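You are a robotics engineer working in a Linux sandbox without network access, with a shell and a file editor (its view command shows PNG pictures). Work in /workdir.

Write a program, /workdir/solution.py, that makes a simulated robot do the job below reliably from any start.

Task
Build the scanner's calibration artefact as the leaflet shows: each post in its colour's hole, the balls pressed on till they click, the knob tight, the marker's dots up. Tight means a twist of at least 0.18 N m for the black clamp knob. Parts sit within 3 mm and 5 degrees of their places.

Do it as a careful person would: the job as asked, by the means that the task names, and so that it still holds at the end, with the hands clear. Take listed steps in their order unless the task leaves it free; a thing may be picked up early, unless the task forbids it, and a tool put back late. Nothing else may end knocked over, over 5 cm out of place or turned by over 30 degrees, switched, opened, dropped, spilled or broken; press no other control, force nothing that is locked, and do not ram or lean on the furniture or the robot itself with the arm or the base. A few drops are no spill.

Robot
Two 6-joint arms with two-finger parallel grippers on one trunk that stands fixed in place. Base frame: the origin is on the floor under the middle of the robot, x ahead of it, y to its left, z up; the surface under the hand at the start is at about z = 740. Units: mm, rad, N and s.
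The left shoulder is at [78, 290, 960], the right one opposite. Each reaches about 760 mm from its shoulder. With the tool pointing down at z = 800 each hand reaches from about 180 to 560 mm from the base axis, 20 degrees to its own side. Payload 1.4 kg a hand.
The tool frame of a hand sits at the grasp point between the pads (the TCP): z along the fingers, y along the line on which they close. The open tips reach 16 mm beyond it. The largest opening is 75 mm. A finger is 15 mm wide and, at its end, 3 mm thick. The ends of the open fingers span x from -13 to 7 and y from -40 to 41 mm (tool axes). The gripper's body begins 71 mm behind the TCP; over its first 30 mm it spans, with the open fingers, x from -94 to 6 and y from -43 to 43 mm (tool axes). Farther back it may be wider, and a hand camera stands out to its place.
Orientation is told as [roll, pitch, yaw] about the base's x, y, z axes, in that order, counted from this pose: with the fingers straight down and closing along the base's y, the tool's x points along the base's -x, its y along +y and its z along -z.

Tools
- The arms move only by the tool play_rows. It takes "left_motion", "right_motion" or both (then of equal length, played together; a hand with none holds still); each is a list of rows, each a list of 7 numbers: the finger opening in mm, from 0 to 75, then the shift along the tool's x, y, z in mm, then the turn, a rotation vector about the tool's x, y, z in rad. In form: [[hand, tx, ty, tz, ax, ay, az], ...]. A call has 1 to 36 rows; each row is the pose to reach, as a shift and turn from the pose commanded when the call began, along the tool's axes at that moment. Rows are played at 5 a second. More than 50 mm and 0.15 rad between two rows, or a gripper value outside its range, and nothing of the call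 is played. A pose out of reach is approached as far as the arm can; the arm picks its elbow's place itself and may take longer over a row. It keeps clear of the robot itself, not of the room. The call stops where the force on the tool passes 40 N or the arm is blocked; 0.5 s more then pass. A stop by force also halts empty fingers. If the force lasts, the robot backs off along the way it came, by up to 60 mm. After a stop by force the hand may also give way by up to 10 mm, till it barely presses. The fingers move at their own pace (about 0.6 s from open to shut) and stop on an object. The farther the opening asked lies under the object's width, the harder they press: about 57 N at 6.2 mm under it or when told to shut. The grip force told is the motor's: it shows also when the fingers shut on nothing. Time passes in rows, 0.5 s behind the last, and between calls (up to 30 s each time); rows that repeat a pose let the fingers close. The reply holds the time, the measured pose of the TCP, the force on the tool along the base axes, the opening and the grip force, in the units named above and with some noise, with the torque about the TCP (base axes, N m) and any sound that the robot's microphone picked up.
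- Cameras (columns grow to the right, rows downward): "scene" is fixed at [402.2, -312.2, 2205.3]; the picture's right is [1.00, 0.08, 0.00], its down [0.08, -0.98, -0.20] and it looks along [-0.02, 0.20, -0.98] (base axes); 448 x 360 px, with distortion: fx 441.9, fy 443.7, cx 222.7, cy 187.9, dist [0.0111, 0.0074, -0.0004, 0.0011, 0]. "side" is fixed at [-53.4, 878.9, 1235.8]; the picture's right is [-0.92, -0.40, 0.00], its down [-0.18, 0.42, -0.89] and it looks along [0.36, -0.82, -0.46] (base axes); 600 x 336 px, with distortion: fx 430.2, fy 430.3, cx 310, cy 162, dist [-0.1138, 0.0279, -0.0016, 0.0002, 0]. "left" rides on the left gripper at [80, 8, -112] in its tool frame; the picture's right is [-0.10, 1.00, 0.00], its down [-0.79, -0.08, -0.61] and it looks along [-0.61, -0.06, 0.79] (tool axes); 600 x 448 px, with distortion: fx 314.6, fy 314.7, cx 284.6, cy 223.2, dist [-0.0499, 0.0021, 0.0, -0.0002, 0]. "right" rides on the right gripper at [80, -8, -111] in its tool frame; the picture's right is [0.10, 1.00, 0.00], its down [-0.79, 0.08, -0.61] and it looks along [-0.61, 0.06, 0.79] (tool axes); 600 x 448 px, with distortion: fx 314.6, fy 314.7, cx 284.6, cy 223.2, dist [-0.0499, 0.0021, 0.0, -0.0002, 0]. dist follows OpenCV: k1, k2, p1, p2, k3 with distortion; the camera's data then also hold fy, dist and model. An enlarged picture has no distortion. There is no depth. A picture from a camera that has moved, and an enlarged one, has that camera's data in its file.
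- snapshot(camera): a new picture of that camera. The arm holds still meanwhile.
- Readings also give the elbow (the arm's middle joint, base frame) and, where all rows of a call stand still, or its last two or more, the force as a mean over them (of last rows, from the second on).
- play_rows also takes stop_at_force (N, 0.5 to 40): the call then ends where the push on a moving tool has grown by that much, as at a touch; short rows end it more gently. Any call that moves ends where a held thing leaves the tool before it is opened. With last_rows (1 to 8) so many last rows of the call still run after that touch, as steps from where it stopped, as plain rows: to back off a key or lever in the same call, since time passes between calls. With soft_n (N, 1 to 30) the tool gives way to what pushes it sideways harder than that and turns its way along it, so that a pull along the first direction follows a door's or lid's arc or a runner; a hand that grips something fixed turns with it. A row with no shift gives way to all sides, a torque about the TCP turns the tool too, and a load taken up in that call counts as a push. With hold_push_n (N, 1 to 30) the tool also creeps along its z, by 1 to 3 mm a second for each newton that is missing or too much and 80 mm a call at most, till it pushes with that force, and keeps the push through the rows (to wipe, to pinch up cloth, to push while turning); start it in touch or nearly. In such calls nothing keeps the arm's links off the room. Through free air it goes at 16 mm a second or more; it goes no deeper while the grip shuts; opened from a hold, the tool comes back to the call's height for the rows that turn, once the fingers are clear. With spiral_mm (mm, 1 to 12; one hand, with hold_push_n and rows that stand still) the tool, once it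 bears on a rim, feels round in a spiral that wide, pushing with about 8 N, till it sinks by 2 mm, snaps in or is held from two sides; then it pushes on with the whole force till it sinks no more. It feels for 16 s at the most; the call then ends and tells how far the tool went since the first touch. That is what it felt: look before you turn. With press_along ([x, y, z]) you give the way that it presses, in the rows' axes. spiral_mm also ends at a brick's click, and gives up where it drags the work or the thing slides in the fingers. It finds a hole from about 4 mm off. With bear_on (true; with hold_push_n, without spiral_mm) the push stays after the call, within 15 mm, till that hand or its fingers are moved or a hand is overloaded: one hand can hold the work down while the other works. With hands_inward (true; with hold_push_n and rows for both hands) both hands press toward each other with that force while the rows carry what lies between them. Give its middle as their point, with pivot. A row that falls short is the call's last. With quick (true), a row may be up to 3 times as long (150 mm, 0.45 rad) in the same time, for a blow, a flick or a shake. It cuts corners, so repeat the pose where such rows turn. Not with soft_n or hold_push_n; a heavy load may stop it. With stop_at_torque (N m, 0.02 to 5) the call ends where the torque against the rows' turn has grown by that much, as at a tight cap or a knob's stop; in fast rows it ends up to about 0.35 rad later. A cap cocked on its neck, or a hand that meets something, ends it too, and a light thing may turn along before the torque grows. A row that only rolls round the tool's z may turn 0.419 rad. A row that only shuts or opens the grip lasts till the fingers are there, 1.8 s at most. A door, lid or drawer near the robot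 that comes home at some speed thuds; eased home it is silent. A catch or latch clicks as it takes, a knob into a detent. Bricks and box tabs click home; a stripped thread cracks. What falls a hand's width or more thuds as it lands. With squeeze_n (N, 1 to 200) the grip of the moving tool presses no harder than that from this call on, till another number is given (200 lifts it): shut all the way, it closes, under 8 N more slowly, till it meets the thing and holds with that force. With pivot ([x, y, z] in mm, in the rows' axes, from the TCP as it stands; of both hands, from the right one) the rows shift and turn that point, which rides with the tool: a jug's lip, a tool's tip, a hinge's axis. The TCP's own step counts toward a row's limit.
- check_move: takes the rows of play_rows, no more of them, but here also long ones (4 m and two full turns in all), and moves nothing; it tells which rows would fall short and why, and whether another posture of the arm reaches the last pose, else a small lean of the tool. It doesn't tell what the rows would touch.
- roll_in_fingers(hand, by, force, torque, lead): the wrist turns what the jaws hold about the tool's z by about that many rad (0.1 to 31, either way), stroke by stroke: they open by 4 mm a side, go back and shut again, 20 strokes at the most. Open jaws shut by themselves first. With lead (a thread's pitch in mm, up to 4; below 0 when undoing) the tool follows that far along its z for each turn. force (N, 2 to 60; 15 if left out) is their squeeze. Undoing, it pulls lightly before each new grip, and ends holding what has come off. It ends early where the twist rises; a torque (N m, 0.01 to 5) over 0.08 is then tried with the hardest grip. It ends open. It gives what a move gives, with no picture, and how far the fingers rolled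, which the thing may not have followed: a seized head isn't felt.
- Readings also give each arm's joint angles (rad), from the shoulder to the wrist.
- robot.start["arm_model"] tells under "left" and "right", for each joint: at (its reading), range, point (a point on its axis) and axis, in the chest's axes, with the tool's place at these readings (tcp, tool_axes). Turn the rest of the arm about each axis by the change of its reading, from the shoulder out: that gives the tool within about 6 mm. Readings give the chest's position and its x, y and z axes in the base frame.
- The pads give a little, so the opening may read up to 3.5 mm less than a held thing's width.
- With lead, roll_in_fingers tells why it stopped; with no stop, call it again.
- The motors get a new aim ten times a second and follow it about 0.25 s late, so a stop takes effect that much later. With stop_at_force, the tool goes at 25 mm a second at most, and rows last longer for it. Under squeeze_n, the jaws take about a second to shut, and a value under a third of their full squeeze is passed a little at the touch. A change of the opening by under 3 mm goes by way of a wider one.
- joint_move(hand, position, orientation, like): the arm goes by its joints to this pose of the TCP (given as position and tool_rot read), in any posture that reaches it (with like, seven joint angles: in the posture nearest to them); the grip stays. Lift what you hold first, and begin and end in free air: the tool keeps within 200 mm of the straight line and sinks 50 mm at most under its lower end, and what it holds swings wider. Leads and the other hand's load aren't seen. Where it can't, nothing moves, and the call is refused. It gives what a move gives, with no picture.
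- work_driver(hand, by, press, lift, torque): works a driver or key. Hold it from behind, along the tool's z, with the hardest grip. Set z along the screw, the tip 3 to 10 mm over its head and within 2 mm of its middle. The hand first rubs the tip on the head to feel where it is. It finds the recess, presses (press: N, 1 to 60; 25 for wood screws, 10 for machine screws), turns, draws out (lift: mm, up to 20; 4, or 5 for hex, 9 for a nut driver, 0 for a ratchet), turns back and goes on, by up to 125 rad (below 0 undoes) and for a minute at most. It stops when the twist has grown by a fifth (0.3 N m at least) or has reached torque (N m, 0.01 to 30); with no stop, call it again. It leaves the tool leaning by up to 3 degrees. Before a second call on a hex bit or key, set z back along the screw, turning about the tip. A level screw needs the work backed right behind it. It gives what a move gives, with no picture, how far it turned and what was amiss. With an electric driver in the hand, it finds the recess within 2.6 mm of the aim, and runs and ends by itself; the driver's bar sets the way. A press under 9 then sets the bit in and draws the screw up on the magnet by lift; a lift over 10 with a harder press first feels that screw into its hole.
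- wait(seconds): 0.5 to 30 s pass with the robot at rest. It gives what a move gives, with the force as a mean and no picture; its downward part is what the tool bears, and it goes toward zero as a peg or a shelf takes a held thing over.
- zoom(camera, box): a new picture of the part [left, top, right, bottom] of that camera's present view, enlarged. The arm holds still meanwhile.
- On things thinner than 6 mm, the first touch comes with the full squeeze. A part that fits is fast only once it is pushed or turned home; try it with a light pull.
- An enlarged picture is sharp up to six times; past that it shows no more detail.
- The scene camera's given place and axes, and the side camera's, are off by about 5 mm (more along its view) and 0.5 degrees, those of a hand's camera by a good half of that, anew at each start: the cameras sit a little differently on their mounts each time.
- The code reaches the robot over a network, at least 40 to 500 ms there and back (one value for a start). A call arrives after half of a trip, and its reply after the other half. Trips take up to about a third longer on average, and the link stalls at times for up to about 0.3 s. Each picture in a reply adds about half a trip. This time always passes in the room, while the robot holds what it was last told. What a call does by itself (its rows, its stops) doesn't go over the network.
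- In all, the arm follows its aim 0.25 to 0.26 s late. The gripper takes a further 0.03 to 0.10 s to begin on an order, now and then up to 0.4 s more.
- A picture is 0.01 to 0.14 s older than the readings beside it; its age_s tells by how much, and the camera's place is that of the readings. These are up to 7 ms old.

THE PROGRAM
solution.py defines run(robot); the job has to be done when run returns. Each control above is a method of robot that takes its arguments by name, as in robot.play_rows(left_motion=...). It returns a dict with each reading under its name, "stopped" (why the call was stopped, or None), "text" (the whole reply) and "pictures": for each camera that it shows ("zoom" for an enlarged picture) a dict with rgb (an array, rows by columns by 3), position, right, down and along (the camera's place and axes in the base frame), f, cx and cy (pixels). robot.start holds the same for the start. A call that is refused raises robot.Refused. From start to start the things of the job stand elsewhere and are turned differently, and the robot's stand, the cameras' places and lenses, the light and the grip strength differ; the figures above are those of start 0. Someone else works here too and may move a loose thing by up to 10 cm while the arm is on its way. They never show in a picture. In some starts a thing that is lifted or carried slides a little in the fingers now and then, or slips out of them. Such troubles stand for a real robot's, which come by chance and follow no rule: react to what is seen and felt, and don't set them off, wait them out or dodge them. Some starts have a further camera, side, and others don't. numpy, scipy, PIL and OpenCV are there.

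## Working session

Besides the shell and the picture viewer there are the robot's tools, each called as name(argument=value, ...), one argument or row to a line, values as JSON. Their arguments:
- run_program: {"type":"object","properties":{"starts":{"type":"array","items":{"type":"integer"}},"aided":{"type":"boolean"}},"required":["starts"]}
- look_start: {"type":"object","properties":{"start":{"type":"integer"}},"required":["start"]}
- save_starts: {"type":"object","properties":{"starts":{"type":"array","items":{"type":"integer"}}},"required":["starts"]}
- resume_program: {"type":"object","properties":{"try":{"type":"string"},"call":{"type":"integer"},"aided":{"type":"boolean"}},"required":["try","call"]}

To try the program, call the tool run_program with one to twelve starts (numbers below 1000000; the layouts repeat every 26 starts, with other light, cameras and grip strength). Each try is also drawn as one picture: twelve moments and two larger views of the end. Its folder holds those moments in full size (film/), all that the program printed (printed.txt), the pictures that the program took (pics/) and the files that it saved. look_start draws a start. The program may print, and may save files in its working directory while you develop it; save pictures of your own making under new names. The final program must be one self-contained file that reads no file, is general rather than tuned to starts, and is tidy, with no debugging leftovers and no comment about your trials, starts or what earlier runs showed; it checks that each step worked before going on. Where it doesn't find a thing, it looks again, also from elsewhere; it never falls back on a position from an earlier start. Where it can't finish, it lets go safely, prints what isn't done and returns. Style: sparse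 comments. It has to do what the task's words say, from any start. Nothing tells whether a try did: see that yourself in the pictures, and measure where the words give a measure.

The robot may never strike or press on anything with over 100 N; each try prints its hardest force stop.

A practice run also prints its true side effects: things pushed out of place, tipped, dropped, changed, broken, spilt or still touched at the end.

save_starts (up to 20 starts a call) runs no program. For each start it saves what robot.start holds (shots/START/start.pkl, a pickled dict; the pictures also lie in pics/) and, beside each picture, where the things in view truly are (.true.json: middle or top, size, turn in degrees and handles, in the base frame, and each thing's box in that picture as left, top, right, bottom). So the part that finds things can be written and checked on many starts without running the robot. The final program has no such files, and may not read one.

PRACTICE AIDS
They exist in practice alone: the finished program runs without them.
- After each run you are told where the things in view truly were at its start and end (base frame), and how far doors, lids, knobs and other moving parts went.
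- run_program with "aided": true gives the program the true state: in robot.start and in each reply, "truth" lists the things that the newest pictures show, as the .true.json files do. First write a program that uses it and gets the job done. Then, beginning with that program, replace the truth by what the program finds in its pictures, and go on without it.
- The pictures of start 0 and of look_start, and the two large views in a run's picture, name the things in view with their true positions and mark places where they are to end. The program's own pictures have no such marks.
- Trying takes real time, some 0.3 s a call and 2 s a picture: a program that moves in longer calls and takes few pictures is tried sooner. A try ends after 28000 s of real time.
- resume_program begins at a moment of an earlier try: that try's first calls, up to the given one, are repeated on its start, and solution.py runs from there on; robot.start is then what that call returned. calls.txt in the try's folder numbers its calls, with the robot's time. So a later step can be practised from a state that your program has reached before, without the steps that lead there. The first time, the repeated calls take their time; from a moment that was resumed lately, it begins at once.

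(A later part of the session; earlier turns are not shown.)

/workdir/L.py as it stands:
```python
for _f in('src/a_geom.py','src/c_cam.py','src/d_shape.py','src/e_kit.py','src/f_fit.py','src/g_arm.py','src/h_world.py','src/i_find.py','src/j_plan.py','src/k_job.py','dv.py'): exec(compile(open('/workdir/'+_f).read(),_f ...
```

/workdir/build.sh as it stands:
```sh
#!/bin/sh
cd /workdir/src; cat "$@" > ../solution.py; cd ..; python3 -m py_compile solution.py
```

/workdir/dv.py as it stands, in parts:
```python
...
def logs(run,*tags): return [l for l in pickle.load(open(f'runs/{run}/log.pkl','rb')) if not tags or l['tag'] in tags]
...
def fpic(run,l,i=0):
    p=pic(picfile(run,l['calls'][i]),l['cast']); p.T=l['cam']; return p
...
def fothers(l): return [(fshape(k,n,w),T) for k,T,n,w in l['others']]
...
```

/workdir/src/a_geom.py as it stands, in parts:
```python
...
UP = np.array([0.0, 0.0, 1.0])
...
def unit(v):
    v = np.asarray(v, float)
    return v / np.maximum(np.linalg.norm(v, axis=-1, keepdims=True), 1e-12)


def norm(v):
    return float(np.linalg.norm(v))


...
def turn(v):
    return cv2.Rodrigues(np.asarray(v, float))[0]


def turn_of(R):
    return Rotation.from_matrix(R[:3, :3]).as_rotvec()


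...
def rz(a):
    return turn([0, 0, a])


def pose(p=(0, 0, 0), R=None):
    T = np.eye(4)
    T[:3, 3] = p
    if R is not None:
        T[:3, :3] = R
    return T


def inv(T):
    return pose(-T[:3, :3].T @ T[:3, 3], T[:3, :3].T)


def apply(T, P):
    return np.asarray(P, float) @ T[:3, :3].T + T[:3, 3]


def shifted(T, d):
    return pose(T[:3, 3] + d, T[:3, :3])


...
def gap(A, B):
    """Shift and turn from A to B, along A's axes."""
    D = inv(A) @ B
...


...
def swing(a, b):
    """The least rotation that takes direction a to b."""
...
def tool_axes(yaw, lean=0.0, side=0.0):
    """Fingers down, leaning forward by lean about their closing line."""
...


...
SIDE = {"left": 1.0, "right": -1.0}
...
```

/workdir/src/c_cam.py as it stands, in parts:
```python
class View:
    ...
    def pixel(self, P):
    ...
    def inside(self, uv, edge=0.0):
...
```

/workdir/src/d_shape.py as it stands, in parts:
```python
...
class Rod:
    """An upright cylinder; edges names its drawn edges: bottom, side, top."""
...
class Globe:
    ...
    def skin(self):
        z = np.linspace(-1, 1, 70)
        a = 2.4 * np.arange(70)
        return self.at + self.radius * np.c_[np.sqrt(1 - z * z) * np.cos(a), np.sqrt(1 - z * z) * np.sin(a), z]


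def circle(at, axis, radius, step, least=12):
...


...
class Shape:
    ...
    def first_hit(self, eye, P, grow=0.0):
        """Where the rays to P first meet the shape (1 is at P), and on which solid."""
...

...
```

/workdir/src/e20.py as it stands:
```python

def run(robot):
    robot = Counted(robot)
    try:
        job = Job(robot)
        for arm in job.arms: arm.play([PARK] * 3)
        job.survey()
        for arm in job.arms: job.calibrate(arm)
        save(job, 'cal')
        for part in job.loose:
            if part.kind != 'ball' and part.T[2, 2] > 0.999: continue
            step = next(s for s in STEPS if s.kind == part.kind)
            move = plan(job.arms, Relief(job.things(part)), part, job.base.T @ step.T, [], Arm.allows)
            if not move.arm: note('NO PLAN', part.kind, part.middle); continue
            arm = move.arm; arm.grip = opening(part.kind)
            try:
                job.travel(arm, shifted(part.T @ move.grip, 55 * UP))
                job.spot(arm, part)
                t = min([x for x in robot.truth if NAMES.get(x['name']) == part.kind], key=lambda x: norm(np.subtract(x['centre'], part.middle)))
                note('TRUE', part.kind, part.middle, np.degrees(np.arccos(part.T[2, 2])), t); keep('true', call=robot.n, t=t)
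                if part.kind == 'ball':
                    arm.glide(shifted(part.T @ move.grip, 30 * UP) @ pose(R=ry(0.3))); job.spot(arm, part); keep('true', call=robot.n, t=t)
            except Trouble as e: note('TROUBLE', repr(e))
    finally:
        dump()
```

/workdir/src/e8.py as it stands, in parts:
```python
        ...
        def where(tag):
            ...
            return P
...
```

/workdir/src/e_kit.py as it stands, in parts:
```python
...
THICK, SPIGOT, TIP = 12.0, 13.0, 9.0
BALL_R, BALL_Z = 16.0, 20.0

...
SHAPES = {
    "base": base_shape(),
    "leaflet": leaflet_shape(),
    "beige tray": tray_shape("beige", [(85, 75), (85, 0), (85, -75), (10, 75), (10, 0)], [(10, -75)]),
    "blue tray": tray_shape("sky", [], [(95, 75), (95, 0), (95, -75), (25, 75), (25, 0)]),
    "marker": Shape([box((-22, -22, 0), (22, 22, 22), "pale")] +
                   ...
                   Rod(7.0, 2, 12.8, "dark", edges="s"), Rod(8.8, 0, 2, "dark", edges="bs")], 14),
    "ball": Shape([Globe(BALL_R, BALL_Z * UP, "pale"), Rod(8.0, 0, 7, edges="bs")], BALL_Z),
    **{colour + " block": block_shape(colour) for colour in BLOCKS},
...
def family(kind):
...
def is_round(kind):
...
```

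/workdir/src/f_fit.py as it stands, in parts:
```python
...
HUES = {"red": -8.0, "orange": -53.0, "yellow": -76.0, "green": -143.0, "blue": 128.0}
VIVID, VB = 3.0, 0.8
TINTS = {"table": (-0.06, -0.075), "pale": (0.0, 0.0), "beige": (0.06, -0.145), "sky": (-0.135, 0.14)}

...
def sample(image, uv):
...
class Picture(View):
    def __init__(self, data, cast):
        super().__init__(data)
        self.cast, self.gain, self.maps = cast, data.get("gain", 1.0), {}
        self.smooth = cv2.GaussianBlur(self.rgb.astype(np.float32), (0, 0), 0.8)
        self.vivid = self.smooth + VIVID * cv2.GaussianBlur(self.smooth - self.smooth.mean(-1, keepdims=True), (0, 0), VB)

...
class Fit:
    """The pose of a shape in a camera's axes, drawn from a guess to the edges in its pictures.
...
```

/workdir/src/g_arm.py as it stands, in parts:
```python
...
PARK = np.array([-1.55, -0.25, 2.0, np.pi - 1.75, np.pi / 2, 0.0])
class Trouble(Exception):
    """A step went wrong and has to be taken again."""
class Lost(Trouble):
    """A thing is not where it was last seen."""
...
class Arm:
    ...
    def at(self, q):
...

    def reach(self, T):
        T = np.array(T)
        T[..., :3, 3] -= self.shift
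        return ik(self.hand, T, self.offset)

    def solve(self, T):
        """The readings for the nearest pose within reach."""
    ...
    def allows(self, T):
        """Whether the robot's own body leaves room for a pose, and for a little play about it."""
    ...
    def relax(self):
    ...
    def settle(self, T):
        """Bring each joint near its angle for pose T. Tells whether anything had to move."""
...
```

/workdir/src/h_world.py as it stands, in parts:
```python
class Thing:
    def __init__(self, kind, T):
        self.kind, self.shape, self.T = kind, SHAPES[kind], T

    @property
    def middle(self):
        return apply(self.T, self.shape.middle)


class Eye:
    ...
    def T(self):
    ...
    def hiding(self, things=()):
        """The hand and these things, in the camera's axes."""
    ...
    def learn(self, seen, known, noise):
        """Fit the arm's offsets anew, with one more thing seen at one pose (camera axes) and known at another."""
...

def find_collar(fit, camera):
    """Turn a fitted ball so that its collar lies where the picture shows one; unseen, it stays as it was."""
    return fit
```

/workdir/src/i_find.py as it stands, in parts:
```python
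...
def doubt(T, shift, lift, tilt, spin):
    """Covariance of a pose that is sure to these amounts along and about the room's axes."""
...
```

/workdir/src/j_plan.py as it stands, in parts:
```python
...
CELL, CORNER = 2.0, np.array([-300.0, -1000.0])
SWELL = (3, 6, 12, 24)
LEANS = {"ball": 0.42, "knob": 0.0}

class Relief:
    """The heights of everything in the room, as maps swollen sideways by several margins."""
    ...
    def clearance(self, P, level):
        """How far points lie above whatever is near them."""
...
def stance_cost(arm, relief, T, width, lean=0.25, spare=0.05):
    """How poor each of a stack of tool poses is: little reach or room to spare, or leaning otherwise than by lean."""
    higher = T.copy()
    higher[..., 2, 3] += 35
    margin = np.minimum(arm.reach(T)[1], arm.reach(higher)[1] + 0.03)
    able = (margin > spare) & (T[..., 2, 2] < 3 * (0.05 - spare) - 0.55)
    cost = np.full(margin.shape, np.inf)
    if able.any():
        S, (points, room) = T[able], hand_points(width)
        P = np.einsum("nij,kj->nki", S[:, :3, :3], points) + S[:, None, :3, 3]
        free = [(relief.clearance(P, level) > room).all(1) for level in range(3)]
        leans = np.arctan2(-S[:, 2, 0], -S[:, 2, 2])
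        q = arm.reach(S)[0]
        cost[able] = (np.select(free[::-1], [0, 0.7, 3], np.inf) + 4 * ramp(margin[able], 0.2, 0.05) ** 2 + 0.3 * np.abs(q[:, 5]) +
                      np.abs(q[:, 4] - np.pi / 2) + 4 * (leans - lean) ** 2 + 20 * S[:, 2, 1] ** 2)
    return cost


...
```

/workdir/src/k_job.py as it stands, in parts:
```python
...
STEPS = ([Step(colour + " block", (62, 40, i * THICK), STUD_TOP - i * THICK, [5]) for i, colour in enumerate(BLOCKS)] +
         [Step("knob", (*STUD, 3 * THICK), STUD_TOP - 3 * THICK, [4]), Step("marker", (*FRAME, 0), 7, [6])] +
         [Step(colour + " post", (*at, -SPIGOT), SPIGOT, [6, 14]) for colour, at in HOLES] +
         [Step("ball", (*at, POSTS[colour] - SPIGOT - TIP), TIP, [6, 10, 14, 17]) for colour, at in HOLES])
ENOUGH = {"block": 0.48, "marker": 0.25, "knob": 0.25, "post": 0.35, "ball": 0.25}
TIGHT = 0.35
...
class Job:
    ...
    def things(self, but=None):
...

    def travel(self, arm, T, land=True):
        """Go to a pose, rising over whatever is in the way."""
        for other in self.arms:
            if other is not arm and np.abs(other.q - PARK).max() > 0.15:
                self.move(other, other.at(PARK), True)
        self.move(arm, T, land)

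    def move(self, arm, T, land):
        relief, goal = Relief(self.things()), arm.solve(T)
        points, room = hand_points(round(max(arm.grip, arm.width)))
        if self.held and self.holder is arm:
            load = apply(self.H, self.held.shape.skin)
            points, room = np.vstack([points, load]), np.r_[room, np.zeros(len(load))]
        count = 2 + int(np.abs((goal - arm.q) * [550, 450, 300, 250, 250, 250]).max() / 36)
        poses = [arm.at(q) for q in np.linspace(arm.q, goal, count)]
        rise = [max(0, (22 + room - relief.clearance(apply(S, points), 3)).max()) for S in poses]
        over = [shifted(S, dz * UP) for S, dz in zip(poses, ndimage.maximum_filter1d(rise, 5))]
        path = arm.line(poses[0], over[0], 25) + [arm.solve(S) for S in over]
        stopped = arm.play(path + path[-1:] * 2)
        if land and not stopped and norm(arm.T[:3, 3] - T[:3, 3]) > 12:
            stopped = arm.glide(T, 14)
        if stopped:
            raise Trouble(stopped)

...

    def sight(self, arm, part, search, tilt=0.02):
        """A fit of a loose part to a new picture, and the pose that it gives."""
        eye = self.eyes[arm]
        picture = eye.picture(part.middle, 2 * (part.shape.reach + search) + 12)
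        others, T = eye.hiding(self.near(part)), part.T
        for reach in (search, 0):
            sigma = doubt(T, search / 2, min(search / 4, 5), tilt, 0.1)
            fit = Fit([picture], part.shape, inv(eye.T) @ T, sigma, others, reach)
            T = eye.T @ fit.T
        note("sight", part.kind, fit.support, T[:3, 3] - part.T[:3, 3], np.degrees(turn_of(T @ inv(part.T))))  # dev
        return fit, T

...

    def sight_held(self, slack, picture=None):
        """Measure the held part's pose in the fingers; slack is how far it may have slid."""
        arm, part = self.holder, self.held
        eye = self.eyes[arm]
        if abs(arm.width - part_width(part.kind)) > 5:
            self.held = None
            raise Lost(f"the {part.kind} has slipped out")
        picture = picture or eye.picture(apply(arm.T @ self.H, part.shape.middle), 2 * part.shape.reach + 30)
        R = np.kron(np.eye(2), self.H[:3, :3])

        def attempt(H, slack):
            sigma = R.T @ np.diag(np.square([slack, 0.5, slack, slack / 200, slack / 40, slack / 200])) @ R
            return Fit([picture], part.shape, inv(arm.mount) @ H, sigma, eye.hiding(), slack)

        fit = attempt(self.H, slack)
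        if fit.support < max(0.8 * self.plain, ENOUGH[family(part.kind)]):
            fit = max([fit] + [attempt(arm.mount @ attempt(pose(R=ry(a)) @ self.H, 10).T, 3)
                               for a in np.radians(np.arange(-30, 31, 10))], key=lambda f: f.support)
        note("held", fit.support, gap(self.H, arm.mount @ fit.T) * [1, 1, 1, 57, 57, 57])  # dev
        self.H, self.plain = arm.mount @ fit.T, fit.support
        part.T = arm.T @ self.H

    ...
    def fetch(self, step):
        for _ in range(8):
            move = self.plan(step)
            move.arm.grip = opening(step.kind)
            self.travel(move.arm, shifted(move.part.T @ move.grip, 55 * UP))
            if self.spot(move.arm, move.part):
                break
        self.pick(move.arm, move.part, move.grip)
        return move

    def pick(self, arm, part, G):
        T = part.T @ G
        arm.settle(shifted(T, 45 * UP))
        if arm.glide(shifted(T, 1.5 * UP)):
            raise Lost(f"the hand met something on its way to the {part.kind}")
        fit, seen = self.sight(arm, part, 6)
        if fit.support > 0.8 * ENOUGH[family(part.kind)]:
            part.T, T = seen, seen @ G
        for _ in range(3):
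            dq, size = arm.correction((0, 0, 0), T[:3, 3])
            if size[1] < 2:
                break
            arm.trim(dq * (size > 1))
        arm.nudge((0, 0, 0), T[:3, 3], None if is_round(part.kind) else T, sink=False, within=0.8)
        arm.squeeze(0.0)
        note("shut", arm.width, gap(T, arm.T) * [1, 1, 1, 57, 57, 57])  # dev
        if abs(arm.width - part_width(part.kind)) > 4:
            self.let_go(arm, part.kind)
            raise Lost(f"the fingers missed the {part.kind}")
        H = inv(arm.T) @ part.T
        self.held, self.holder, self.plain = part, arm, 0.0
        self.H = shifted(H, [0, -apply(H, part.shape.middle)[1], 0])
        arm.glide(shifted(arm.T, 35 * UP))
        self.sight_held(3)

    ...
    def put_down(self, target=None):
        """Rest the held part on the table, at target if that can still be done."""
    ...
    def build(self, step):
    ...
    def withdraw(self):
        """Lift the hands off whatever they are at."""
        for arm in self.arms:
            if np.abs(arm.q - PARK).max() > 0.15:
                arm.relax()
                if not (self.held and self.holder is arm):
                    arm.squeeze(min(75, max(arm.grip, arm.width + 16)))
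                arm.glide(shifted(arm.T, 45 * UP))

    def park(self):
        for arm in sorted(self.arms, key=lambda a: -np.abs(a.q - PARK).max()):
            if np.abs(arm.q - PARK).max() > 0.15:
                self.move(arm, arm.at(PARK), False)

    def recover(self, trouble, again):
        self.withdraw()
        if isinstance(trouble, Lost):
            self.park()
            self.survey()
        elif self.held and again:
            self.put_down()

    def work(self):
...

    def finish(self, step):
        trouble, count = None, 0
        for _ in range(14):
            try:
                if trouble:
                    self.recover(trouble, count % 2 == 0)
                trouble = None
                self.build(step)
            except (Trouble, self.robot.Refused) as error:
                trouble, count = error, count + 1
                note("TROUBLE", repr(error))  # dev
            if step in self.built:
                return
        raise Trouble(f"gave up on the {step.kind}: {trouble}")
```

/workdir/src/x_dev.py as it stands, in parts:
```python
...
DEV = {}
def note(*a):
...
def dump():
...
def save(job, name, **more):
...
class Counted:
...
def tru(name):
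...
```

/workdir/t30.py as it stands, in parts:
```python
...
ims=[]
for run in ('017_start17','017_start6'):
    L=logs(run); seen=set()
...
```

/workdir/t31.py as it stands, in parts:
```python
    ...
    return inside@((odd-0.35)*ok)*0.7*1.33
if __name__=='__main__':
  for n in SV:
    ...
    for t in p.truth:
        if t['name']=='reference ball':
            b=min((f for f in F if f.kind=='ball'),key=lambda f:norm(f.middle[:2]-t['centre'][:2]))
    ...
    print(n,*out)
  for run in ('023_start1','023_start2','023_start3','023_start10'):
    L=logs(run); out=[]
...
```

```bash
cd /workdir && cat v/t10.txt | tail -n +17 | cut -c1-190; cp -r src old/src_0445; python3 - <<'EOF'
import re
def sub(f,a,b):
    s=open('src/'+f).read(); assert s.count(a)==1,(f,a,s.count(a)); open('src/'+f,'w').write(s.replace(a,b))
sub('f_fit.py','VIVID, VB = 3.0, 0.8\n','')
sub('f_fit.py','self.smooth + VIVID * cv2.GaussianBlur(self.smooth - self.smooth.mean(-1, keepdims=True), (0, 0), VB)','self.smooth + 3 * cv2.GaussianBlur(self.smooth - self.smooth.mean(-1, keepdims=True), (0, 0), 0.8)')
sub('d_shape.py','''        z = np.linspace(-1, 1, 70)
        a = 2.4 * np.arange(70)
        return self.at + self.radius * np.c_[np.sqrt(1 - z * z) * np.cos(a), np.sqrt(1 - z * z) * np.sin(a), z]
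''','''        return self.at + self.radius * directions(70)


def directions(count):
    z, a = np.linspace(-1, 1, count), np.pi * (3 - np.sqrt(5)) * np.arange(count)
    return np.c_[np.sqrt(1 - z * z) * np.cos(a), np.sqrt(1 - z * z) * np.sin(a), z]
''')
s=open('src/h_world.py').read()
s=s[:s.index('def find_collar')]+'''# The way that a ball's collar points. Votes are for each of a set of ways, in the camera's axes.

WAYS = directions(3000)


def in_view(fit, P):
    seen = fit.pictures[0].inside(fit.pictures[0].pixel(P), 2)
    for other, S in fit.others:
        back = inv(S)
        seen &= other.first_hit(back[:3, 3], apply(back, P), 1.0)[0] > 1.01
    return seen


def edge_votes(fit, ways):
    """Sharp edges along the collar's rim and sides."""
    picture, centre = fit.pictures[0], apply(fit.T, BALL_Z * UP)
    scale, sight, D = picture.f[0] / norm(centre), unit(centre), ways[:, None]
    u, a = unit(np.cross(D, sight)), np.linspace(0, 2 * np.pi, 32, endpoint=False)[:, None]
    out = np.cos(a) * u + np.sin(a) * np.cross(D, u)
    sides = [h * D + s * COLLAR * u for h in (15.0, 16.3, 17.6, 18.9) for s in (-1, 1)]
    P, along = np.hstack([BALL_Z * D + COLLAR * out, *sides]), np.hstack([np.cross(D, out), *[D] * 8])
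    length = np.c_[1.57 * ((out @ sight < 0) | (D @ sight < 0)), np.full((len(D), 8), 2.0)]
    beside = np.linalg.norm(np.cross(P, sight), axis=-1) - BALL_R
    length *= (np.abs(beside) > 0.3 + 2.5 / scale) & ((beside > 0) | (P @ sight < 0))
    length[length > 0] *= in_view(fit, centre + P[length > 0])
    uv = picture.pixel(centre + P)
    tangent = (picture.pixel(centre + P + along) - uv) / scale
    normal, near = unit(tangent)[..., ::-1] * [1, -1], max(1.0, 0.5 * scale)

    def slope(k):
        a, b = (sample(picture.vivid, uv + (k + d) * normal) for d in (-1, 1))
        return np.sqrt(((a - b) ** 2).mean(-1)) / (4 + 0.024 * (a + b).mean(-1))

    edge = np.maximum(np.max([slope(k) for k in (-near, 0, near)], 0) - 0.35 * (slope(-near - 3) + slope(near + 3)), 0)
    return ((edge / (1 + edge) - 0.2) * length * np.linalg.norm(tangent, axis=-1)).sum(1)


def colour_votes(fit, ways):
    """Colours beside the sphere that are no mere shade of its surroundings."""
    picture, centre = fit.pictures[0], apply(fit.T, BALL_Z * UP)
    ring = circle(np.zeros(3), centre, 1.0, 0.07)[0]
    P = np.arange(BALL_R + 0.7, BALL_R + 5.6, 0.7)[:, None, None] * ring
    close, far = (np.log(sample(picture.smooth, picture.pixel(centre + Q)) + 8) for Q in (P, np.array([24 * ring, 27 * ring])))
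    d = close[:, None] - np.vstack([np.roll(far, k, 1) for k in range(-10, 11, 5)])
    light = d.mean(-1)
    odd = (3 * d.var(-1) / (0.02 + 0.04 * np.abs(light)) ** 2 + (np.maximum(light, 0) / 0.08) ** 2).min(1).ravel()
    P, across = P.reshape(-1, 3), unit(np.cross(ways, centre))
    x, y, facing = unit(np.cross(centre, across)) @ P.T, across @ P.T, np.abs(ways @ unit(centre))[:, None]
    end = BALL_Z * np.sqrt(1 - facing ** 2) + facing * np.sqrt(np.maximum(COLLAR ** 2 - y * y, 0))
    return ((np.abs(y) < COLLAR) & (x > 0) & (x < end)) @ ((odd / (1 + odd) - 0.35) * in_view(fit, centre + P))


def favour(T, weight, spread):
    """Votes for the ways near that of a ball at pose T."""
    return weight * np.exp((WAYS @ -T[:3, 2] - 1) / spread ** 2)


def pointed(T, way):
    """A ball's pose, turned about its centre so that its collar points that way."""
    R = swing(-T[:3, 2], way) @ T[:3, :3]
    return pose(apply(T, BALL_Z * UP) - BALL_Z * R[:, 2], R)
'''
open('src/h_world.py','w').write(s)
sub('e_kit.py','BALL_R, BALL_Z = 16.0, 20.0','BALL_R, BALL_Z, COLLAR = 16.0, 20.0, 8.0')
sub('e_kit.py','Rod(8.0, 0, 7, edges="bs")','Rod(COLLAR, 0, 7, edges="bs")')
EOF
cat > t32.py <<'EOF'
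exec(open('L.py').read())
DEVSTEPS=STEPS
import types,time
def fmt(s,D):
    i=s.argmax(); return '%.0f@%d/%d'%(s[i],np.degrees(np.arccos(-D[i,2])),np.degrees(np.arctan2(D[i,1],D[i,0])))
def mk(run,l):
    p=fpic(run,l); return types.SimpleNamespace(pictures=[p],T=l['X'],others=fothers(l)),p
if __name__=='__main__':
  for run in ('023_start1','023_start2','023_start10'):
    L=logs(run); out=[]
    for t in [l for l in L if l['tag']=='true' and l['t']['name']=='reference ball']:
        l=[l for l in L if l.get('calls',[0])[0]==t['call']][-1]; f,p=mk(run,l); W=WAYS@p.T[:3,:3]
        t0=time.time(); s=edge_votes(f,W)+colour_votes(f,W)
        out.append(('L%d:'%t['t']['tilt'] if t['t']['tilt']>10 else '')+fmt(s,WAYS))
    print(run,*out,time.time()-t0)
  for run in ('017_start17',):
    L=logs(run); last={l['calls'][0]:l for l in L if l.get('kind')=='ball'}
    for c,l in last.items():
        f,p=mk(run,l); W=WAYS@p.T[:3,:3]; e,k=edge_votes(f,W),colour_votes(f,W); near=WAYS[:,2]<-0.97; far=WAYS[:,2]>-0.85
        print(c,l['tag'],'edge',fmt(e-99*~near,WAYS),fmt(e-99*~far,WAYS),'colour',fmt(k-99*~near,WAYS),fmt(k-99*~far,WAYS),'sum',fmt(e+k-99*~near,WAYS),fmt(e+k-99*~far,WAYS))
EOF
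python3 t32.py
```

```text
9 37s lea 53(14) bei 43(0) blu 45(0) bas 81(25) gre 46(20) ora 63(23) gre 73(20) kno 57(11) mar 63(14) red 57/57(25) yel 67/65(14) blu 55(21) bal 69/63/49/48/47(23)
    shift [10.86  3.17] yaw -0.3 res max 3.5 (reference ball) mean 1.1 tilt errs [('reference ball', -67)]
10 34s lea 30(27) bei 33(0) blu 51(26) bas 71(21) gre 49(25) ora 63(25) gre 74(21) kno 65(19) mar 39(8) red 48/48(15) yel 69/59(11) blu 22(4) bal 52/39/38/36/32(13)
    shift [-4.45 -4.86] yaw -0.0 res max 6.4 (reference ball) mean 3.0 tilt errs [('dot marker block', 6), ('reference ball', -90)]
12 40s lea 26(16) bei 20(13) blu 50(27) bas 73(23) gre 45(23) ora 67(22) gre 79(22) kno 69(28) mar 43(11) red 50/49(31) yel 57/57(17) blu 46(16) bal 57/56/49/41/34(16)
    shift [-14.97   9.6 ] yaw 0.4 res max 2.0 (black clamp knob) mean 0.9 tilt errs [('medium step block', 4)]
13 41s lea 39(0) bei 52(0) blu 60(31) bas 74(19) gre 48(22) ora 81(32) gre 74(20) kno 50(12) mar 46(9) red 60/53(12) yel 68/60(14) blu 25(10) bal 57/49/42/41/41(15)
    shift [ 0.78 -6.39] yaw -0.1 res max 2.3 (reference ball) mean 0.9 tilt errs [('large step block', 7)]
14 35s lea 42(24) bei 63(0) blu 70(38) bas 79(25) gre 63(25) ora 82(28) gre 68(16) kno 66(12) mar 70(8) red 52/47(20) yel 61/59(13) blu 18(7) bal 75/67/65/46/39(17)
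    shift [ 7.13 -2.64] yaw -0.2 res max 2.5 (reference ball) mean 0.9 tilt errs []
15 33s lea 44(29) bei 71(28) blu 69(0) bas 71(23) gre 74(31) ora 85(27) gre 73(19) kno 68(27) mar 58(7) red 61/59(12) yel 69/63(10) blu 23(12) bal 80/79/77/52/52(15)
    shift [ -2.74 -10.45] yaw -0.4 res max 3.5 (reference ball) mean 2.0 tilt errs []
023_start1 4@129/-150 5@127/-166 7@55/-57 8@44/-29 6@4/-32 4@164/-177 4@20/-34 4@110/173 L67:8@65/46 L67:11@57/50 1.1324286460876465
023_start2 4@157/159 6@135/-145 L66:10@64/104 L66:14@60/105 2@117/-145 4@113/-156 3@121/-147 3@127/173 3@129/156 4@133/154 1.168893814086914
023_start10 18@102/-158 6@125/158 5@52/56 5@56/42 3@136/170 5@127/141 L90:23@87/108 L90:29@101/108 1.7027056217193604
562 sight edge 5@6/-64 8@64/-33 colour 0@13/-69 0@31/-20 sum 0@13/-37 4@138/80
566 sight edge 1@12/-89 13@122/-139 colour -8@13/-69 27@120/-82 sum -7@13/-69 37@149/-80
572 sight_held edge 0@12/-4 18@149/-93 colour -12@13/-69 31@168/-64 sum -12@13/-69 45@151/-53
575 sight_held edge 11@0/0 11@145/-116 colour 30@6/72 30@36/139 sum 39@2/137 38@38/135
579 sight_held edge 10@2/137 13@166/-104 colour 23@4/-32 23@71/152 sum 33@2/137 31@38/135
583 sight_held edge 9@4/-32 13@152/-118 colour 25@4/-32 25@71/152 sum 34@4/-32 28@39/142
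586 sight_held edge 9@2/137 15@142/-99 colour 26@4/-32 26@71/152 sum 34@4/-32 30@62/153
598 sight_held edge 14@6/157 14@42/157 colour 35@13/152 36@48/151 sum 48@6/157 50@43/153
603 sight edge 4@13/152 15@121/-127 colour 30@13/152 31@59/150 sum 34@13/152 39@63/148
617 sight edge 4@12/-174 6@60/40 colour -3@13/15 0@31/-20 sum 1@12/-4 3@52/44
623 sight edge 4@9/7 11@97/103 colour -12@13/15 5@65/59 sum -9@9/7 12@90/106
628 sight_held edge 10@8/177 10@162/110 colour 35@3/52 35@50/179 sum 43@8/177 42@54/177
631 sight_held edge 16@2/-84 11@57/-127 colour 6@8/40 6@55/-122 sum 21@0/0 16@53/-117
642 sight_held edge 17@2/137 13@33/-130 colour 6@12/47 6@63/-126 sum 23@2/137 17@57/-127
650 sight_held edge 17@0/0 12@54/-130 colour 8@11/80 7@63/-126 sum 22@0/0 19@54/-130
653 sight_held edge 17@5/-117 13@57/-127 colour 8@11/80 7@63/-126 sum 22@0/0 19@57/-127
664 sight_held edge 17@2/-84 15@50/-128 colour 28@5/-117 28@48/-123 sum 45@2/-84 42@50/-128
669 sight edge 8@5/-117 10@40/-124 colour 37@13/-122 36@48/-123 sum 43@5/-117 45@40/-124
678 sight edge 7@7/-12 7@66/-30 colour 0@11/-57 0@31/-20 sum 3@7/-12 3@62/-28
684 sight edge 6@2/137 7@78/-28 colour -7@13/-69 0@31/-20 sum -7@13/-37 5@114/106
697 sight_held edge 7@2/-84 8@82/-34 colour 19@6/-64 20@81/127 sum 24@2/-84 17@87/128
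699 sight_held edge 14@2/-84 18@158/115 colour 46@12/-142 48@50/-140 sum 54@12/-142 61@50/-140
711 sight_held edge 14@2/-84 16@158/115 colour 52@12/-174 52@48/-143 sum 59@11/165 65@67/-140
717 sight_held edge 14@5/-117 19@39/-132 colour 45@13/-122 47@51/-133 sum 58@9/-129 64@51/-133
727 sight_held edge 14@5/-117 12@46/-138 colour 41@13/-122 43@51/-133 sum 53@5/-117 53@44/-134
732 sight edge 3@12/-4 8@40/-7 colour 40@13/-122 45@36/-135 sum 41@13/-122 50@64/-130
743 sight edge 5@9/7 9@81/-135 colour -19@12/-174 1@128/-21 sum -17@10/-162 10@81/-135
```

```bash
cd /workdir && cat v/t10.txt | tail -n +29 | cut -c1-190; cat > ed.py <<'EOF'
def sub(f,a,b):
    s=open('/workdir/src/'+f).read(); assert s.count(a)==1,(f,a,s.count(a)); open('/workdir/src/'+f,'w').write(s.replace(a,b))
def cut(f,a,b,new):
    """replace from the start of a up to (not including) b"""
    s=open('/workdir/src/'+f).read(); assert s.count(a)==1,(f,a,s.count(a)); i=s.index(a); j=s.index(b,i+1) if b else len(s); open('/workdir/src/'+f,'w').write(s[:i]+new+s[j:])
EOF
python3 - <<'EOF'
exec(open('/workdir/ed.py').read())
sub('h_world.py','return ((edge / (1 + edge) - 0.2) * length','return ((edge / (1 + edge) - np.where(beside > 0, 0.2, 0.35)) * length')
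cut('h_world.py','def favour(','def pointed','')
sub('h_world.py','WAYS = directions(3000)','WAYS = directions(3000)[600:]')
sub('j_plan.py','free = [(relief.clearance(P, level) > room).all(1) for level in range(3)]','free = [((relief.clearance(P, level) > room) & (np.abs(P[..., 1]) < WALL)).all(1) for level in range(3)]')
sub('j_plan.py','SWELL = (3, 6, 12, 24)','SWELL = (3, 6, 12, 24)\nWALL = 650.0')
sub('k_job.py','ENOUGH = {"block": 0.48, "marker": 0.25, "knob": 0.25, "post": 0.35, "ball": 0.25}','ENOUGH = {"block": 0.44, "marker": 0.35, "knob": 0.25, "post": 0.35, "ball": 0.35}')
cut('k_job.py','    def travel(self','    def move(self','''    def travel(self, arm, T, land=True):
        """Go to a pose, rising over whatever is in the way. The other arm parks first."""
        self.park(but=arm)
        if arm.parked:
            self.move(arm, arm.at(np.r_[min(arm.solve(T)[0], 0), PARK[1:]]), False)
        self.move(arm, T, land)

    def park(self, but=None):
        for arm in self.arms:
            if arm is not but and not arm.parked:
                self.move(arm, arm.at(np.r_[min(arm.q[0], 0), PARK[1:]]), False)
                self.move(arm, arm.at(PARK), False)

''')
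cut('k_job.py','    def park(self):','    def recover','')
sub('k_job.py','''            if np.abs(arm.q - PARK).max() > 0.15:
                arm.relax()''','''            if not arm.parked:
                arm.relax()''')
sub('g_arm.py','''    def reach(self, T):''','''    @property
    def parked(self):
        return np.abs(self.q - PARK).max() < 0.15

    def reach(self, T):''')
cut('k_job.py','    def sight(self, arm, part','    def sight_held','''    def views(self, arm, part, R):
        """Take the hand to poses from which it sees a part: first with its axes R, then from other sides."""
        relief, count = Relief(self.things()), 0
        for yaw in (0, 0.9, -0.9, 0.45, -0.45, 1.5, -1.5):
            T = pose(part.middle + 15 * UP, rz(yaw) @ R) @ pose([15, 0, -50])
            if not yaw or count < 3 and np.isfinite(stance_cost(arm, relief, T[None], 75)[0]) and arm.allows(T):
                self.travel(arm, T, land=False)
                count += 1
                yield T

    def sight(self, arm, part, search, tilt=0.02):
        """A fit of a part to a new picture, and the pose that it gives."""
        eye = self.eyes[arm]
        picture = eye.picture(part.middle, 2 * (part.shape.reach + search) + 12)
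        others, middle = eye.hiding(self.near(part)), pose(part.middle)

        def attempt(T):
            for reach in (search, 0):
                sigma = doubt(T, search / 2, min(search / 4, 5), tilt, 0.1)
                fit = Fit([picture], part.shape, inv(eye.T) @ T, sigma, others, reach)
                T = eye.T @ fit.T
            return fit

        fit = attempt(part.T)
        if tilt > 0.05 and fit.support < ENOUGH[family(part.kind)] + 0.15:
            starts = [middle @ pose(R=turn(v)) @ inv(middle) @ part.T for v in 0.14 * np.vstack([np.eye(3), -np.eye(3)])]
            fit = max([fit] + [attempt(T) for T in starts], key=lambda f: f.support)
        T = eye.T @ fit.T
        note("sight", part.kind, fit.support, T[:3, 3] - part.T[:3, 3], np.degrees(turn_of(T @ inv(part.T))))  # dev
        return fit, T

    def spot(self, arm, part, R):
        """Measure a loose part from above it. Tells whether it lies as was thought."""
        eye, before, middle = self.eyes[arm], part.T, pose(part.shape.middle)
        steady = part.kind == "ball" or is_round(part.kind) and before[2, 2] > 0.99
        for _ in self.views(arm, part, R):
            fit, T = self.sight(arm, part, 22, 0.012 if steady else 0.1)
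            if fit.support > ENOUGH[family(part.kind)]:
                break
        else:
            self.ghosts.append(Thing(part.kind, before))
            raise Lost(f"the {part.kind} is not where it was")
        if norm((T @ middle - before @ middle)[:3, 3]) < 12:
            eye.learn(fit.T @ middle, before @ middle, [3, 3, 2, 9, 9, 9])
        part.T = eye.T @ fit.T
        if part.kind == "ball" and not part.inspected:
            self.find_collar(arm, part)
        d = gap(before @ middle, part.T @ middle)
        return norm(d[:3]) < 8 and norm(d[3:5 if is_round(part.kind) else 6]) < 0.08

    def find_collar(self, arm, part):
        """Look at a ball from several sides. It stands on its collar unless that shows elsewhere."""
        outward = np.arctan2(part.middle[1] - 300 * SIDE[arm.hand], part.middle[0] - 60)
        votes = np.zeros(len(WAYS))
        for _ in self.views(arm, part, tool_axes(outward, 0.35)):
            fit, _ = self.sight(arm, part, 8, 0.012)
            ways = WAYS @ self.eyes[arm].T[:3, :3]
            if fit.support > ENOUGH["ball"]:
                votes += edge_votes(fit, ways) + colour_votes(fit, ways)
            note("collar", votes.max(), WAYS[votes.argmax()], [t for t in tru("ball") if norm(t[0] - part.middle) < 30])  # dev
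        part.T, part.inspected = pointed(part.T, WAYS[votes.argmax()] if votes.max() > 22 else -UP), True

''')
sub('h_world.py','self.kind, self.shape, self.T = kind, SHAPES[kind], T','self.kind, self.shape, self.T, self.inspected = kind, SHAPES[kind], T, False')
sub('k_job.py','''            self.travel(move.arm, shifted(move.part.T @ move.grip, 55 * UP))
            if self.spot(move.arm, move.part):
                break
''','''            if self.spot(move.arm, move.part, (move.part.T @ move.grip)[:3, :3]):
                break
''')
sub('k_job.py','''        T = part.T @ G
        arm.settle(shifted(T, 45 * UP))''','''        T, part.inspected = part.T @ G, False
        self.travel(arm, shifted(T, 45 * UP))
        arm.settle(shifted(T, 45 * UP))''')
cut('k_job.py','    def finish(self, step):',None,'''    def finish(self, step):
        trouble, count = None, 0
        for _ in range(14):
            try:
                if trouble:
                    self.recover(trouble, count % 2 == 0)
                trouble = None
                self.build(step)
            except (Trouble, self.robot.Refused) as error:
                trouble, count = error, count + 1
                note("TROUBLE", repr(error), tru(step.kind))  # dev
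                save(self, f"trouble{DEV['robot'].n}", trouble=repr(error))  # dev
            if step in self.built:
                return
        raise Trouble(f"gave up on the {step.kind}: {trouble}")

    def close(self):
        """Put down what is held and take the hands away."""
        for action in (self.withdraw, lambda: self.held and self.put_down(), self.park):
            try:
                action()
            except (Trouble, self.robot.Refused) as error:
                print("While clearing away:", error)
''')
open('/workdir/src/z_run.py','w').write('''

def run(robot):
    robot = Counted(robot)  # dev
    job = Job(robot)
    try:
        job.work()
    except (Trouble, robot.Refused) as error:
        print("Stopped:", error)
    finally:  # dev
        dump()  # dev
    job.close()
    left = [step.kind for step in STEPS if step not in job.built]
    print("Not done: " + ", ".join(left) if left else "The artefact is built.")
''')
EOF
python3 -c "
exec(open('/workdir/L.py').read()); print(np.degrees(np.arccos(-WAYS[0,2])))"; ./build.sh $(cat lib.txt) z_run.py
```

```text
18 67s lea 46(27) bei 55(0) blu 65(33) bas 75(23) gre 54(17) ora 67(21) gre 83(22) kno 60(21) mar 52(4) red 57/56(40) yel 68/61(12) blu 22(10) bal 85/81/55/54/51(12)
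    shift [-6.12 -4.26] yaw -0.3 res max 1.6 (large step block) mean 0.8 tilt errs []
19 69s lea 43(25) bei 55(28) blu 63(39) bas 77(24) gre 69(25) ora 90(30) gre 73(19) kno 63(11) mar 65(7) red 56/44(11) yel 70/69(11) blu 27(8) bal 72/70/50/46/46(14)
    shift [-11.53  -2.59] yaw 0.6 res max 1.8 (reference ball) mean 0.8 tilt errs []
53.139654237791525
```

run_program(
  starts=[0,1,2,5,10,14],
  aided=true,
)

```text
start 0: the program ran to its end; ended at 9759 s after 6397 calls; force stops 0; side effects: none; picture: runs/024_start0/film.png
truly, at the start (base frame, mm): artefact base middle [386.0, 62.0, 775.0], turned -94.0 degrees; long post middle [440.0, 364.0, 796.0], turned -84.0 degrees; medium post middle [432.0, 439.0, 785.0], turned -84.0 degrees; short post middle [223.0, 191.0, 766.0], turned -167.0 degrees; medium post middle [449.0, 290.0, 785.0], turned -84.0 degrees; short post middle [327.0, 467.0, 774.0], turned -66.0 degrees; large step block middle [233.0, 290.0, 754.0], turned -177.0 degrees; medium step block middle [200.0, 42.0, 746.0], turned -179.0 degrees; small step block middle [526.0, -32.0, 746.0], turned 35.0 degrees; dot marker block middle [316.0, -246.0, 759.0], turned 48.0 degrees; reference ball middle [243.0, -312.0, 766.0], turned -28.0 degrees; reference ball middle [197.0, -41.0, 758.0], turned 32.0 degrees; reference ball middle [481.0, -424.0, 758.0], turned -63.0 degrees; reference ball middle [417.0, -293.0, 766.0], turned -23.0 degrees; reference ball middle [435.0, -109.0, 758.0], turned -29.0 degrees; black clamp knob middle [212.0, 139.0, 752.0], turned -172.0 degrees
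truly, at the end (base frame, mm): artefact base middle [386.0, 62.0, 775.0], turned -94.0 degrees; long post middle [445.0, 150.0, 797.0], turned -120.0 degrees; medium post middle [511.0, -283.0, 750.0], turned 97.0 degrees; short post middle [335.0, 78.0, 775.0], turned 179.0 degrees; medium post middle [440.0, 81.0, 786.0], turned -116.0 degrees; short post middle [391.0, 119.0, 775.0], turned -121.0 degrees; large step block middle [422.0, -2.0, 768.0], turned -94.0 degrees; medium step block middle [422.0, -3.0, 780.0], turned -94.0 degrees; small step block middle [422.0, -3.0, 792.0], turned 86.0 degrees; dot marker block middle [342.0, 3.0, 773.0], turned 86.0 degrees; reference ball middle [553.0, -303.0, 755.0], turned 61.0 degrees; reference ball middle [318.0, 562.0, 758.0], turned 131.0 degrees; reference ball middle [391.0, 119.0, 810.0], turned 18.0 degrees; reference ball middle [335.0, 78.0, 810.0], turned 47.0 degrees; reference ball middle [440.0, 81.0, 832.0], turned -3.0 degrees; black clamp knob middle [423.0, 9.0, 810.0], turned -109.0 degrees
Stopped: gave up on the ball: the ball is far from its place
Not done: ball, ball

start 1: the program ran to its end; ended at 1750 s after 1040 calls; force stops 0; side effects: none; picture: runs/024_start1/film.png
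truly, at the start (base frame, mm): artefact base middle [349.0, -60.0, 775.0], turned -97.0 degrees; long post middle [486.0, 278.0, 796.0], turned -90.0 degrees; medium post middle [486.0, 353.0, 785.0], turned -90.0 degrees; short post middle [395.0, 324.0, 774.0], turned 38.0 degrees; medium post middle [486.0, 203.0, 785.0], turned -90.0 degrees; short post middle [269.0, 203.0, 774.0], turned -47.0 degrees; large step block middle [291.0, 366.0, 754.0], turned 88.0 degrees; medium step block middle [548.0, 224.0, 753.0], turned 112.0 degrees; small step block middle [543.0, -9.0, 746.0], turned 172.0 degrees; dot marker block middle [359.0, -414.0, 759.0], turned -93.0 degrees; reference ball middle [390.0, -315.0, 766.0], turned 156.0 degrees; reference ball middle [238.0, -337.0, 758.0], turned 26.0 degrees; reference ball middle [530.0, -158.0, 755.0], turned 59.0 degrees; reference ball middle [582.0, -336.0, 758.0], turned 101.0 degrees; reference ball middle [644.0, -349.0, 758.0], turned -6.0 degrees; black clamp knob middle [402.0, 103.0, 752.0], turned 173.0 degrees
truly, at the end (base frame, mm): artefact base middle [349.0, -60.0, 775.0], turned -97.0 degrees; long post middle [486.0, 278.0, 796.0], turned -90.0 degrees; medium post middle [486.0, 353.0, 785.0], turned -90.0 degrees; short post middle [356.0, -3.0, 775.0], turned -1.0 degrees; medium post middle [486.0, 203.0, 785.0], turned -90.0 degrees; short post middle [324.0, 496.0, 748.0], turned -65.0 degrees; large step block middle [381.0, -126.0, 768.0], turned -97.0 degrees; medium step block middle [381.0, -126.0, 780.0], turned 84.0 degrees; small step block middle [381.0, -126.0, 792.0], turned 83.0 degrees; dot marker block middle [301.0, -117.0, 773.0], turned -7.0 degrees; reference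 ball middle [390.0, -315.0, 766.0], turned 156.0 degrees; reference ball middle [238.0, -337.0, 758.0], turned 26.0 degrees; reference ball middle [530.0, -158.0, 755.0], turned 59.0 degrees; reference ball middle [582.0, -336.0, 758.0], turned 101.0 degrees; reference ball middle [644.0, -349.0, 758.0], turned -6.0 degrees; black clamp knob middle [383.0, -114.0, 810.0], turned 129.0 degrees
Stopped: gave up on the red post: no grip takes the red post to its place
Not done: red post, yellow post, yellow post, blue post, ball, ball, ball, ball, ball

start 2: the program ran to its end; ended at 2915 s after 2260 calls; force stops 1, the hardest at 40 N; side effects: none; picture: runs/024_start2/film.png
truly, at the start (base frame, mm): artefact base middle [464.0, 17.0, 775.0], turned -1.0 degrees; long post middle [482.0, 305.0, 796.0], turned -90.0 degrees; medium post middle [482.0, 380.0, 785.0], turned -90.0 degrees; short post middle [588.0, 198.0, 766.0], turned 112.0 degrees; medium post middle [482.0, 230.0, 785.0], turned -90.0 degrees; short post middle [453.0, 242.0, 774.0], turned 92.0 degrees; large step block middle [314.0, 250.0, 754.0], turned -164.0 degrees; medium step block middle [237.0, 377.0, 750.0], turned -84.0 degrees; small step block middle [287.0, -109.0, 746.0], turned -140.0 degrees; dot marker block middle [295.0, -374.0, 759.0], turned -100.0 degrees; reference ball middle [597.0, -202.0, 758.0], turned 138.0 degrees; reference ball middle [573.0, -134.0, 758.0], turned -105.0 degrees; reference ball middle [576.0, -275.0, 758.0], turned -6.0 degrees; reference ball middle [463.0, -99.0, 754.0], turned -26.0 degrees; reference ball middle [402.0, -332.0, 766.0], turned -38.0 degrees; black clamp knob middle [569.0, 305.0, 752.0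], turned -32.0 degrees
truly, at the end (base frame, mm): artefact base middle [464.0, 17.0, 775.0], turned -1.0 degrees; long post middle [482.0, 305.0, 796.0], turned -90.0 degrees; medium post middle [482.0, 380.0, 785.0], turned -90.0 degrees; short post middle [588.0, 198.0, 766.0], turned 112.0 degrees; medium post middle [482.0, 230.0, 785.0], turned -90.0 degrees; short post middle [453.0, 242.0, 774.0], turned 92.0 degrees; large step block middle [526.0, 56.0, 768.0], turned 179.0 degrees; medium step block middle [527.0, 55.0, 780.0], turned -1.0 degrees; small step block middle [526.0, 56.0, 792.0], turned -1.0 degrees; dot marker block middle [295.0, -374.0, 759.0], turned -100.0 degrees; reference ball middle [597.0, -202.0, 758.0], turned 138.0 degrees; reference ball middle [573.0, -134.0, 758.0], turned -105.0 degrees; reference ball middle [576.0, -275.0, 758.0], turned -6.0 degrees; reference ball middle [463.0, -99.0, 754.0], turned -26.0 degrees; reference ball middle [402.0, -332.0, 766.0], turned -38.0 degrees; black clamp knob middle [514.0, 56.0, 816.0], turned -169.0 degrees
Stopped: gave up on the knob: no grip takes the knob to its place
Not done: knob, marker, red post, red post, yellow post, yellow post, blue post, ball, ball, ball, ball, ball

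start 5: the program ran to its end; ended at 209 s after 77 calls; force stops 0; side effects: ca large is still touched; picture: runs/024_start5/film.png
truly, at the start (base frame, mm): artefact base middle [426.0, 20.0, 775.0], turned -81.0 degrees; long post middle [482.0, 305.0, 796.0], turned -90.0 degrees; medium post middle [482.0, 380.0, 785.0], turned -90.0 degrees; short post middle [585.0, 174.0, 766.0], turned 163.0 degrees; medium post middle [482.0, 230.0, 785.0], turned -90.0 degrees; short post middle [631.0, 365.0, 766.0], turned 25.0 degrees; large step block middle [260.0, 198.0, 754.0], turned 152.0 degrees; medium step block middle [250.0, -130.0, 746.0], turned -81.0 degrees; small step block middle [501.0, -183.0, 754.0], turned -136.0 degrees; dot marker block middle [335.0, -486.0, 751.0], turned 22.0 degrees; reference ball middle [242.0, 89.0, 758.0], turned -33.0 degrees; reference ball middle [565.0, -76.0, 758.0], turned -104.0 degrees; reference ball middle [221.0, -266.0, 758.0], turned -145.0 degrees; reference ball middle [328.0, -152.0, 758.0], turned 97.0 degrees; reference ball middle [467.0, -299.0, 766.0], turned -26.0 degrees; black clamp knob middle [344.0, 472.0, 752.0], turned 62.0 degrees
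truly, at the end (base frame, mm): artefact base middle [426.0, 20.0, 775.0], turned -81.0 degrees; long post middle [482.0, 305.0, 796.0], turned -90.0 degrees; medium post middle [482.0, 380.0, 785.0], turned -90.0 degrees; short post middle [585.0, 174.0, 766.0], turned 163.0 degrees; medium post middle [482.0, 230.0, 785.0], turned -90.0 degrees; short post middle [631.0, 365.0, 766.0], turned 25.0 degrees; large step block middle [77.0, 451.0, 978.0], turned -92.0 degrees; medium step block middle [250.0, -130.0, 746.0], turned -81.0 degrees; small step block middle [501.0, -183.0, 754.0], turned -136.0 degrees; dot marker block middle [335.0, -486.0, 751.0], turned 22.0 degrees; reference ball middle [242.0, 89.0, 758.0], turned -33.0 degrees; reference ball middle [565.0, -76.0, 758.0], turned -104.0 degrees; reference ball middle [221.0, -266.0, 758.0], turned -145.0 degrees; reference ball middle [328.0, -152.0, 758.0], turned 97.0 degrees; reference ball middle [467.0, -299.0, 766.0], turned -26.0 degrees; black clamp knob middle [344.0, 472.0, 752.0], turned 62.0 degrees
Stopped: gave up on the grey block: there is no room to put the grey block down
While clearing away: there is no room to put the grey block down
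Not done: grey block, orange block, green block, knob, marker, red post, red post, yellow post, yellow post, blue post, ball, ball, ball, ball, ball

start 10: the program ran to its end; ended at 1418 s after 423 calls; force stops 0; side effects: none; picture: runs/024_start10/film.png
truly, at the start (base frame, mm): artefact base middle [420.0, -121.0, 775.0], turned -17.0 degrees; long post middle [482.0, 205.0, 796.0], turned -90.0 degrees; medium post middle [482.0, 280.0, 785.0], turned -90.0 degrees; short post middle [517.0, 205.0, 774.0], turned 5.0 degrees; medium post middle [482.0, 130.0, 785.0], turned -90.0 degrees; short post middle [322.0, 51.0, 766.0], turned 0.0 degrees; large step block middle [239.0, 255.0, 751.0], turned -79.0 degrees; medium step block middle [348.0, 273.0, 754.0], turned -98.0 degrees; small step block middle [598.0, -327.0, 746.0], turned -148.0 degrees; dot marker block middle [379.0, -272.0, 757.0], turned 15.0 degrees; reference ball middle [299.0, -585.0, 758.0], turned 73.0 degrees; reference ball middle [657.0, -529.0, 758.0], turned -160.0 degrees; reference ball middle [482.0, -367.0, 766.0], turned -169.0 degrees; reference ball middle [262.0, -199.0, 755.0], turned 20.0 degrees; reference ball middle [241.0, -471.0, 758.0], turned -106.0 degrees; black clamp knob middle [556.0, 57.0, 752.0], turned 90.0 degrees
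truly, at the end (base frame, mm): artefact base middle [420.0, -121.0, 775.0], turned -17.0 degrees; long post middle [482.0, 205.0, 796.0], turned -90.0 degrees; medium post middle [482.0, 280.0, 785.0], turned -90.0 degrees; short post middle [517.0, 205.0, 774.0], turned 5.0 degrees; medium post middle [482.0, 130.0, 785.0], turned -90.0 degrees; short post middle [322.0, 51.0, 766.0], turned 0.0 degrees; large step block middle [239.0, 255.0, 751.0], turned -79.0 degrees; medium step block middle [348.0, 273.0, 754.0], turned -98.0 degrees; small step block middle [598.0, -327.0, 746.0], turned -148.0 degrees; dot marker block middle [379.0, -272.0, 757.0], turned 15.0 degrees; reference ball middle [299.0, -585.0, 758.0], turned 73.0 degrees; reference ball middle [657.0, -529.0, 758.0], turned -160.0 degrees; reference ball middle [482.0, -367.0, 766.0], turned -169.0 degrees; reference ball middle [262.0, -199.0, 755.0], turned 20.0 degrees; reference ball middle [241.0, -471.0, 758.0], turned -106.0 degrees; black clamp knob middle [556.0, 57.0, 752.0], turned 90.0 degrees
Stopped: gave up on the grey block: no grip takes the grey block to its place
Not done: grey block, orange block, green block, knob, marker, red post, red post, yellow post, yellow post, blue post, ball, ball, ball, ball, ball

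start 14: the program ran to its end; ended at 4631 s after 2520 calls; force stops 0; side effects: none; picture: runs/024_start14/film.png
truly, at the start (base frame, mm): artefact base middle [507.0, -66.0, 775.0], turned -97.0 degrees; long post middle [532.0, 205.0, 796.0], turned -90.0 degrees; medium post middle [532.0, 280.0, 785.0], turned -90.0 degrees; short post middle [649.0, 7.0, 766.0], turned -24.0 degrees; medium post middle [532.0, 130.0, 785.0], turned -90.0 degrees; short post middle [419.0, 380.0, 748.0], turned -1.0 degrees; large step block middle [340.0, 337.0, 753.0], turned 55.0 degrees; medium step block middle [347.0, 12.0, 746.0], turned 153.0 degrees; small step block middle [553.0, -367.0, 754.0], turned 77.0 degrees; dot marker block middle [314.0, -177.0, 751.0], turned 59.0 degrees; reference ball middle [544.0, -469.0, 766.0], turned 93.0 degrees; reference ball middle [446.0, -487.0, 766.0], turned -106.0 degrees; reference ball middle [595.0, -249.0, 758.0], turned -16.0 degrees; reference ball middle [640.0, -53.0, 758.0], turned 158.0 degrees; reference ball middle [451.0, -320.0, 766.0], turned 62.0 degrees; black clamp knob middle [524.0, 357.0, 752.0], turned 135.0 degrees
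truly, at the end (base frame, mm): artefact base middle [507.0, -66.0, 775.0], turned -97.0 degrees; long post middle [532.0, 205.0, 796.0], turned -90.0 degrees; medium post middle [532.0, 280.0, 785.0], turned -90.0 degrees; short post middle [353.0, -40.0, 766.0], turned -56.0 degrees; medium post middle [532.0, 130.0, 785.0], turned -90.0 degrees; short post middle [419.0, 380.0, 748.0], turned -1.0 degrees; large step block middle [539.0, -133.0, 768.0], turned -97.0 degrees; medium step block middle [539.0, -133.0, 780.0], turned -97.0 degrees; small step block middle [539.0, -133.0, 792.0], turned 83.0 degrees; dot marker block middle [460.0, -123.0, 773.0], turned -7.0 degrees; reference ball middle [544.0, -469.0, 766.0], turned 93.0 degrees; reference ball middle [446.0, -487.0, 766.0], turned -106.0 degrees; reference ball middle [595.0, -249.0, 758.0], turned -16.0 degrees; reference ball middle [640.0, -53.0, 758.0], turned 158.0 degrees; reference ball middle [451.0, -320.0, 766.0], turned 62.0 degrees; black clamp knob middle [541.0, -121.0, 810.0], turned 70.0 degrees
Stopped: gave up on the red post: None
Not done: red post, red post, yellow post, yellow post, blue post, ball, ball, ball, ball, ball
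```

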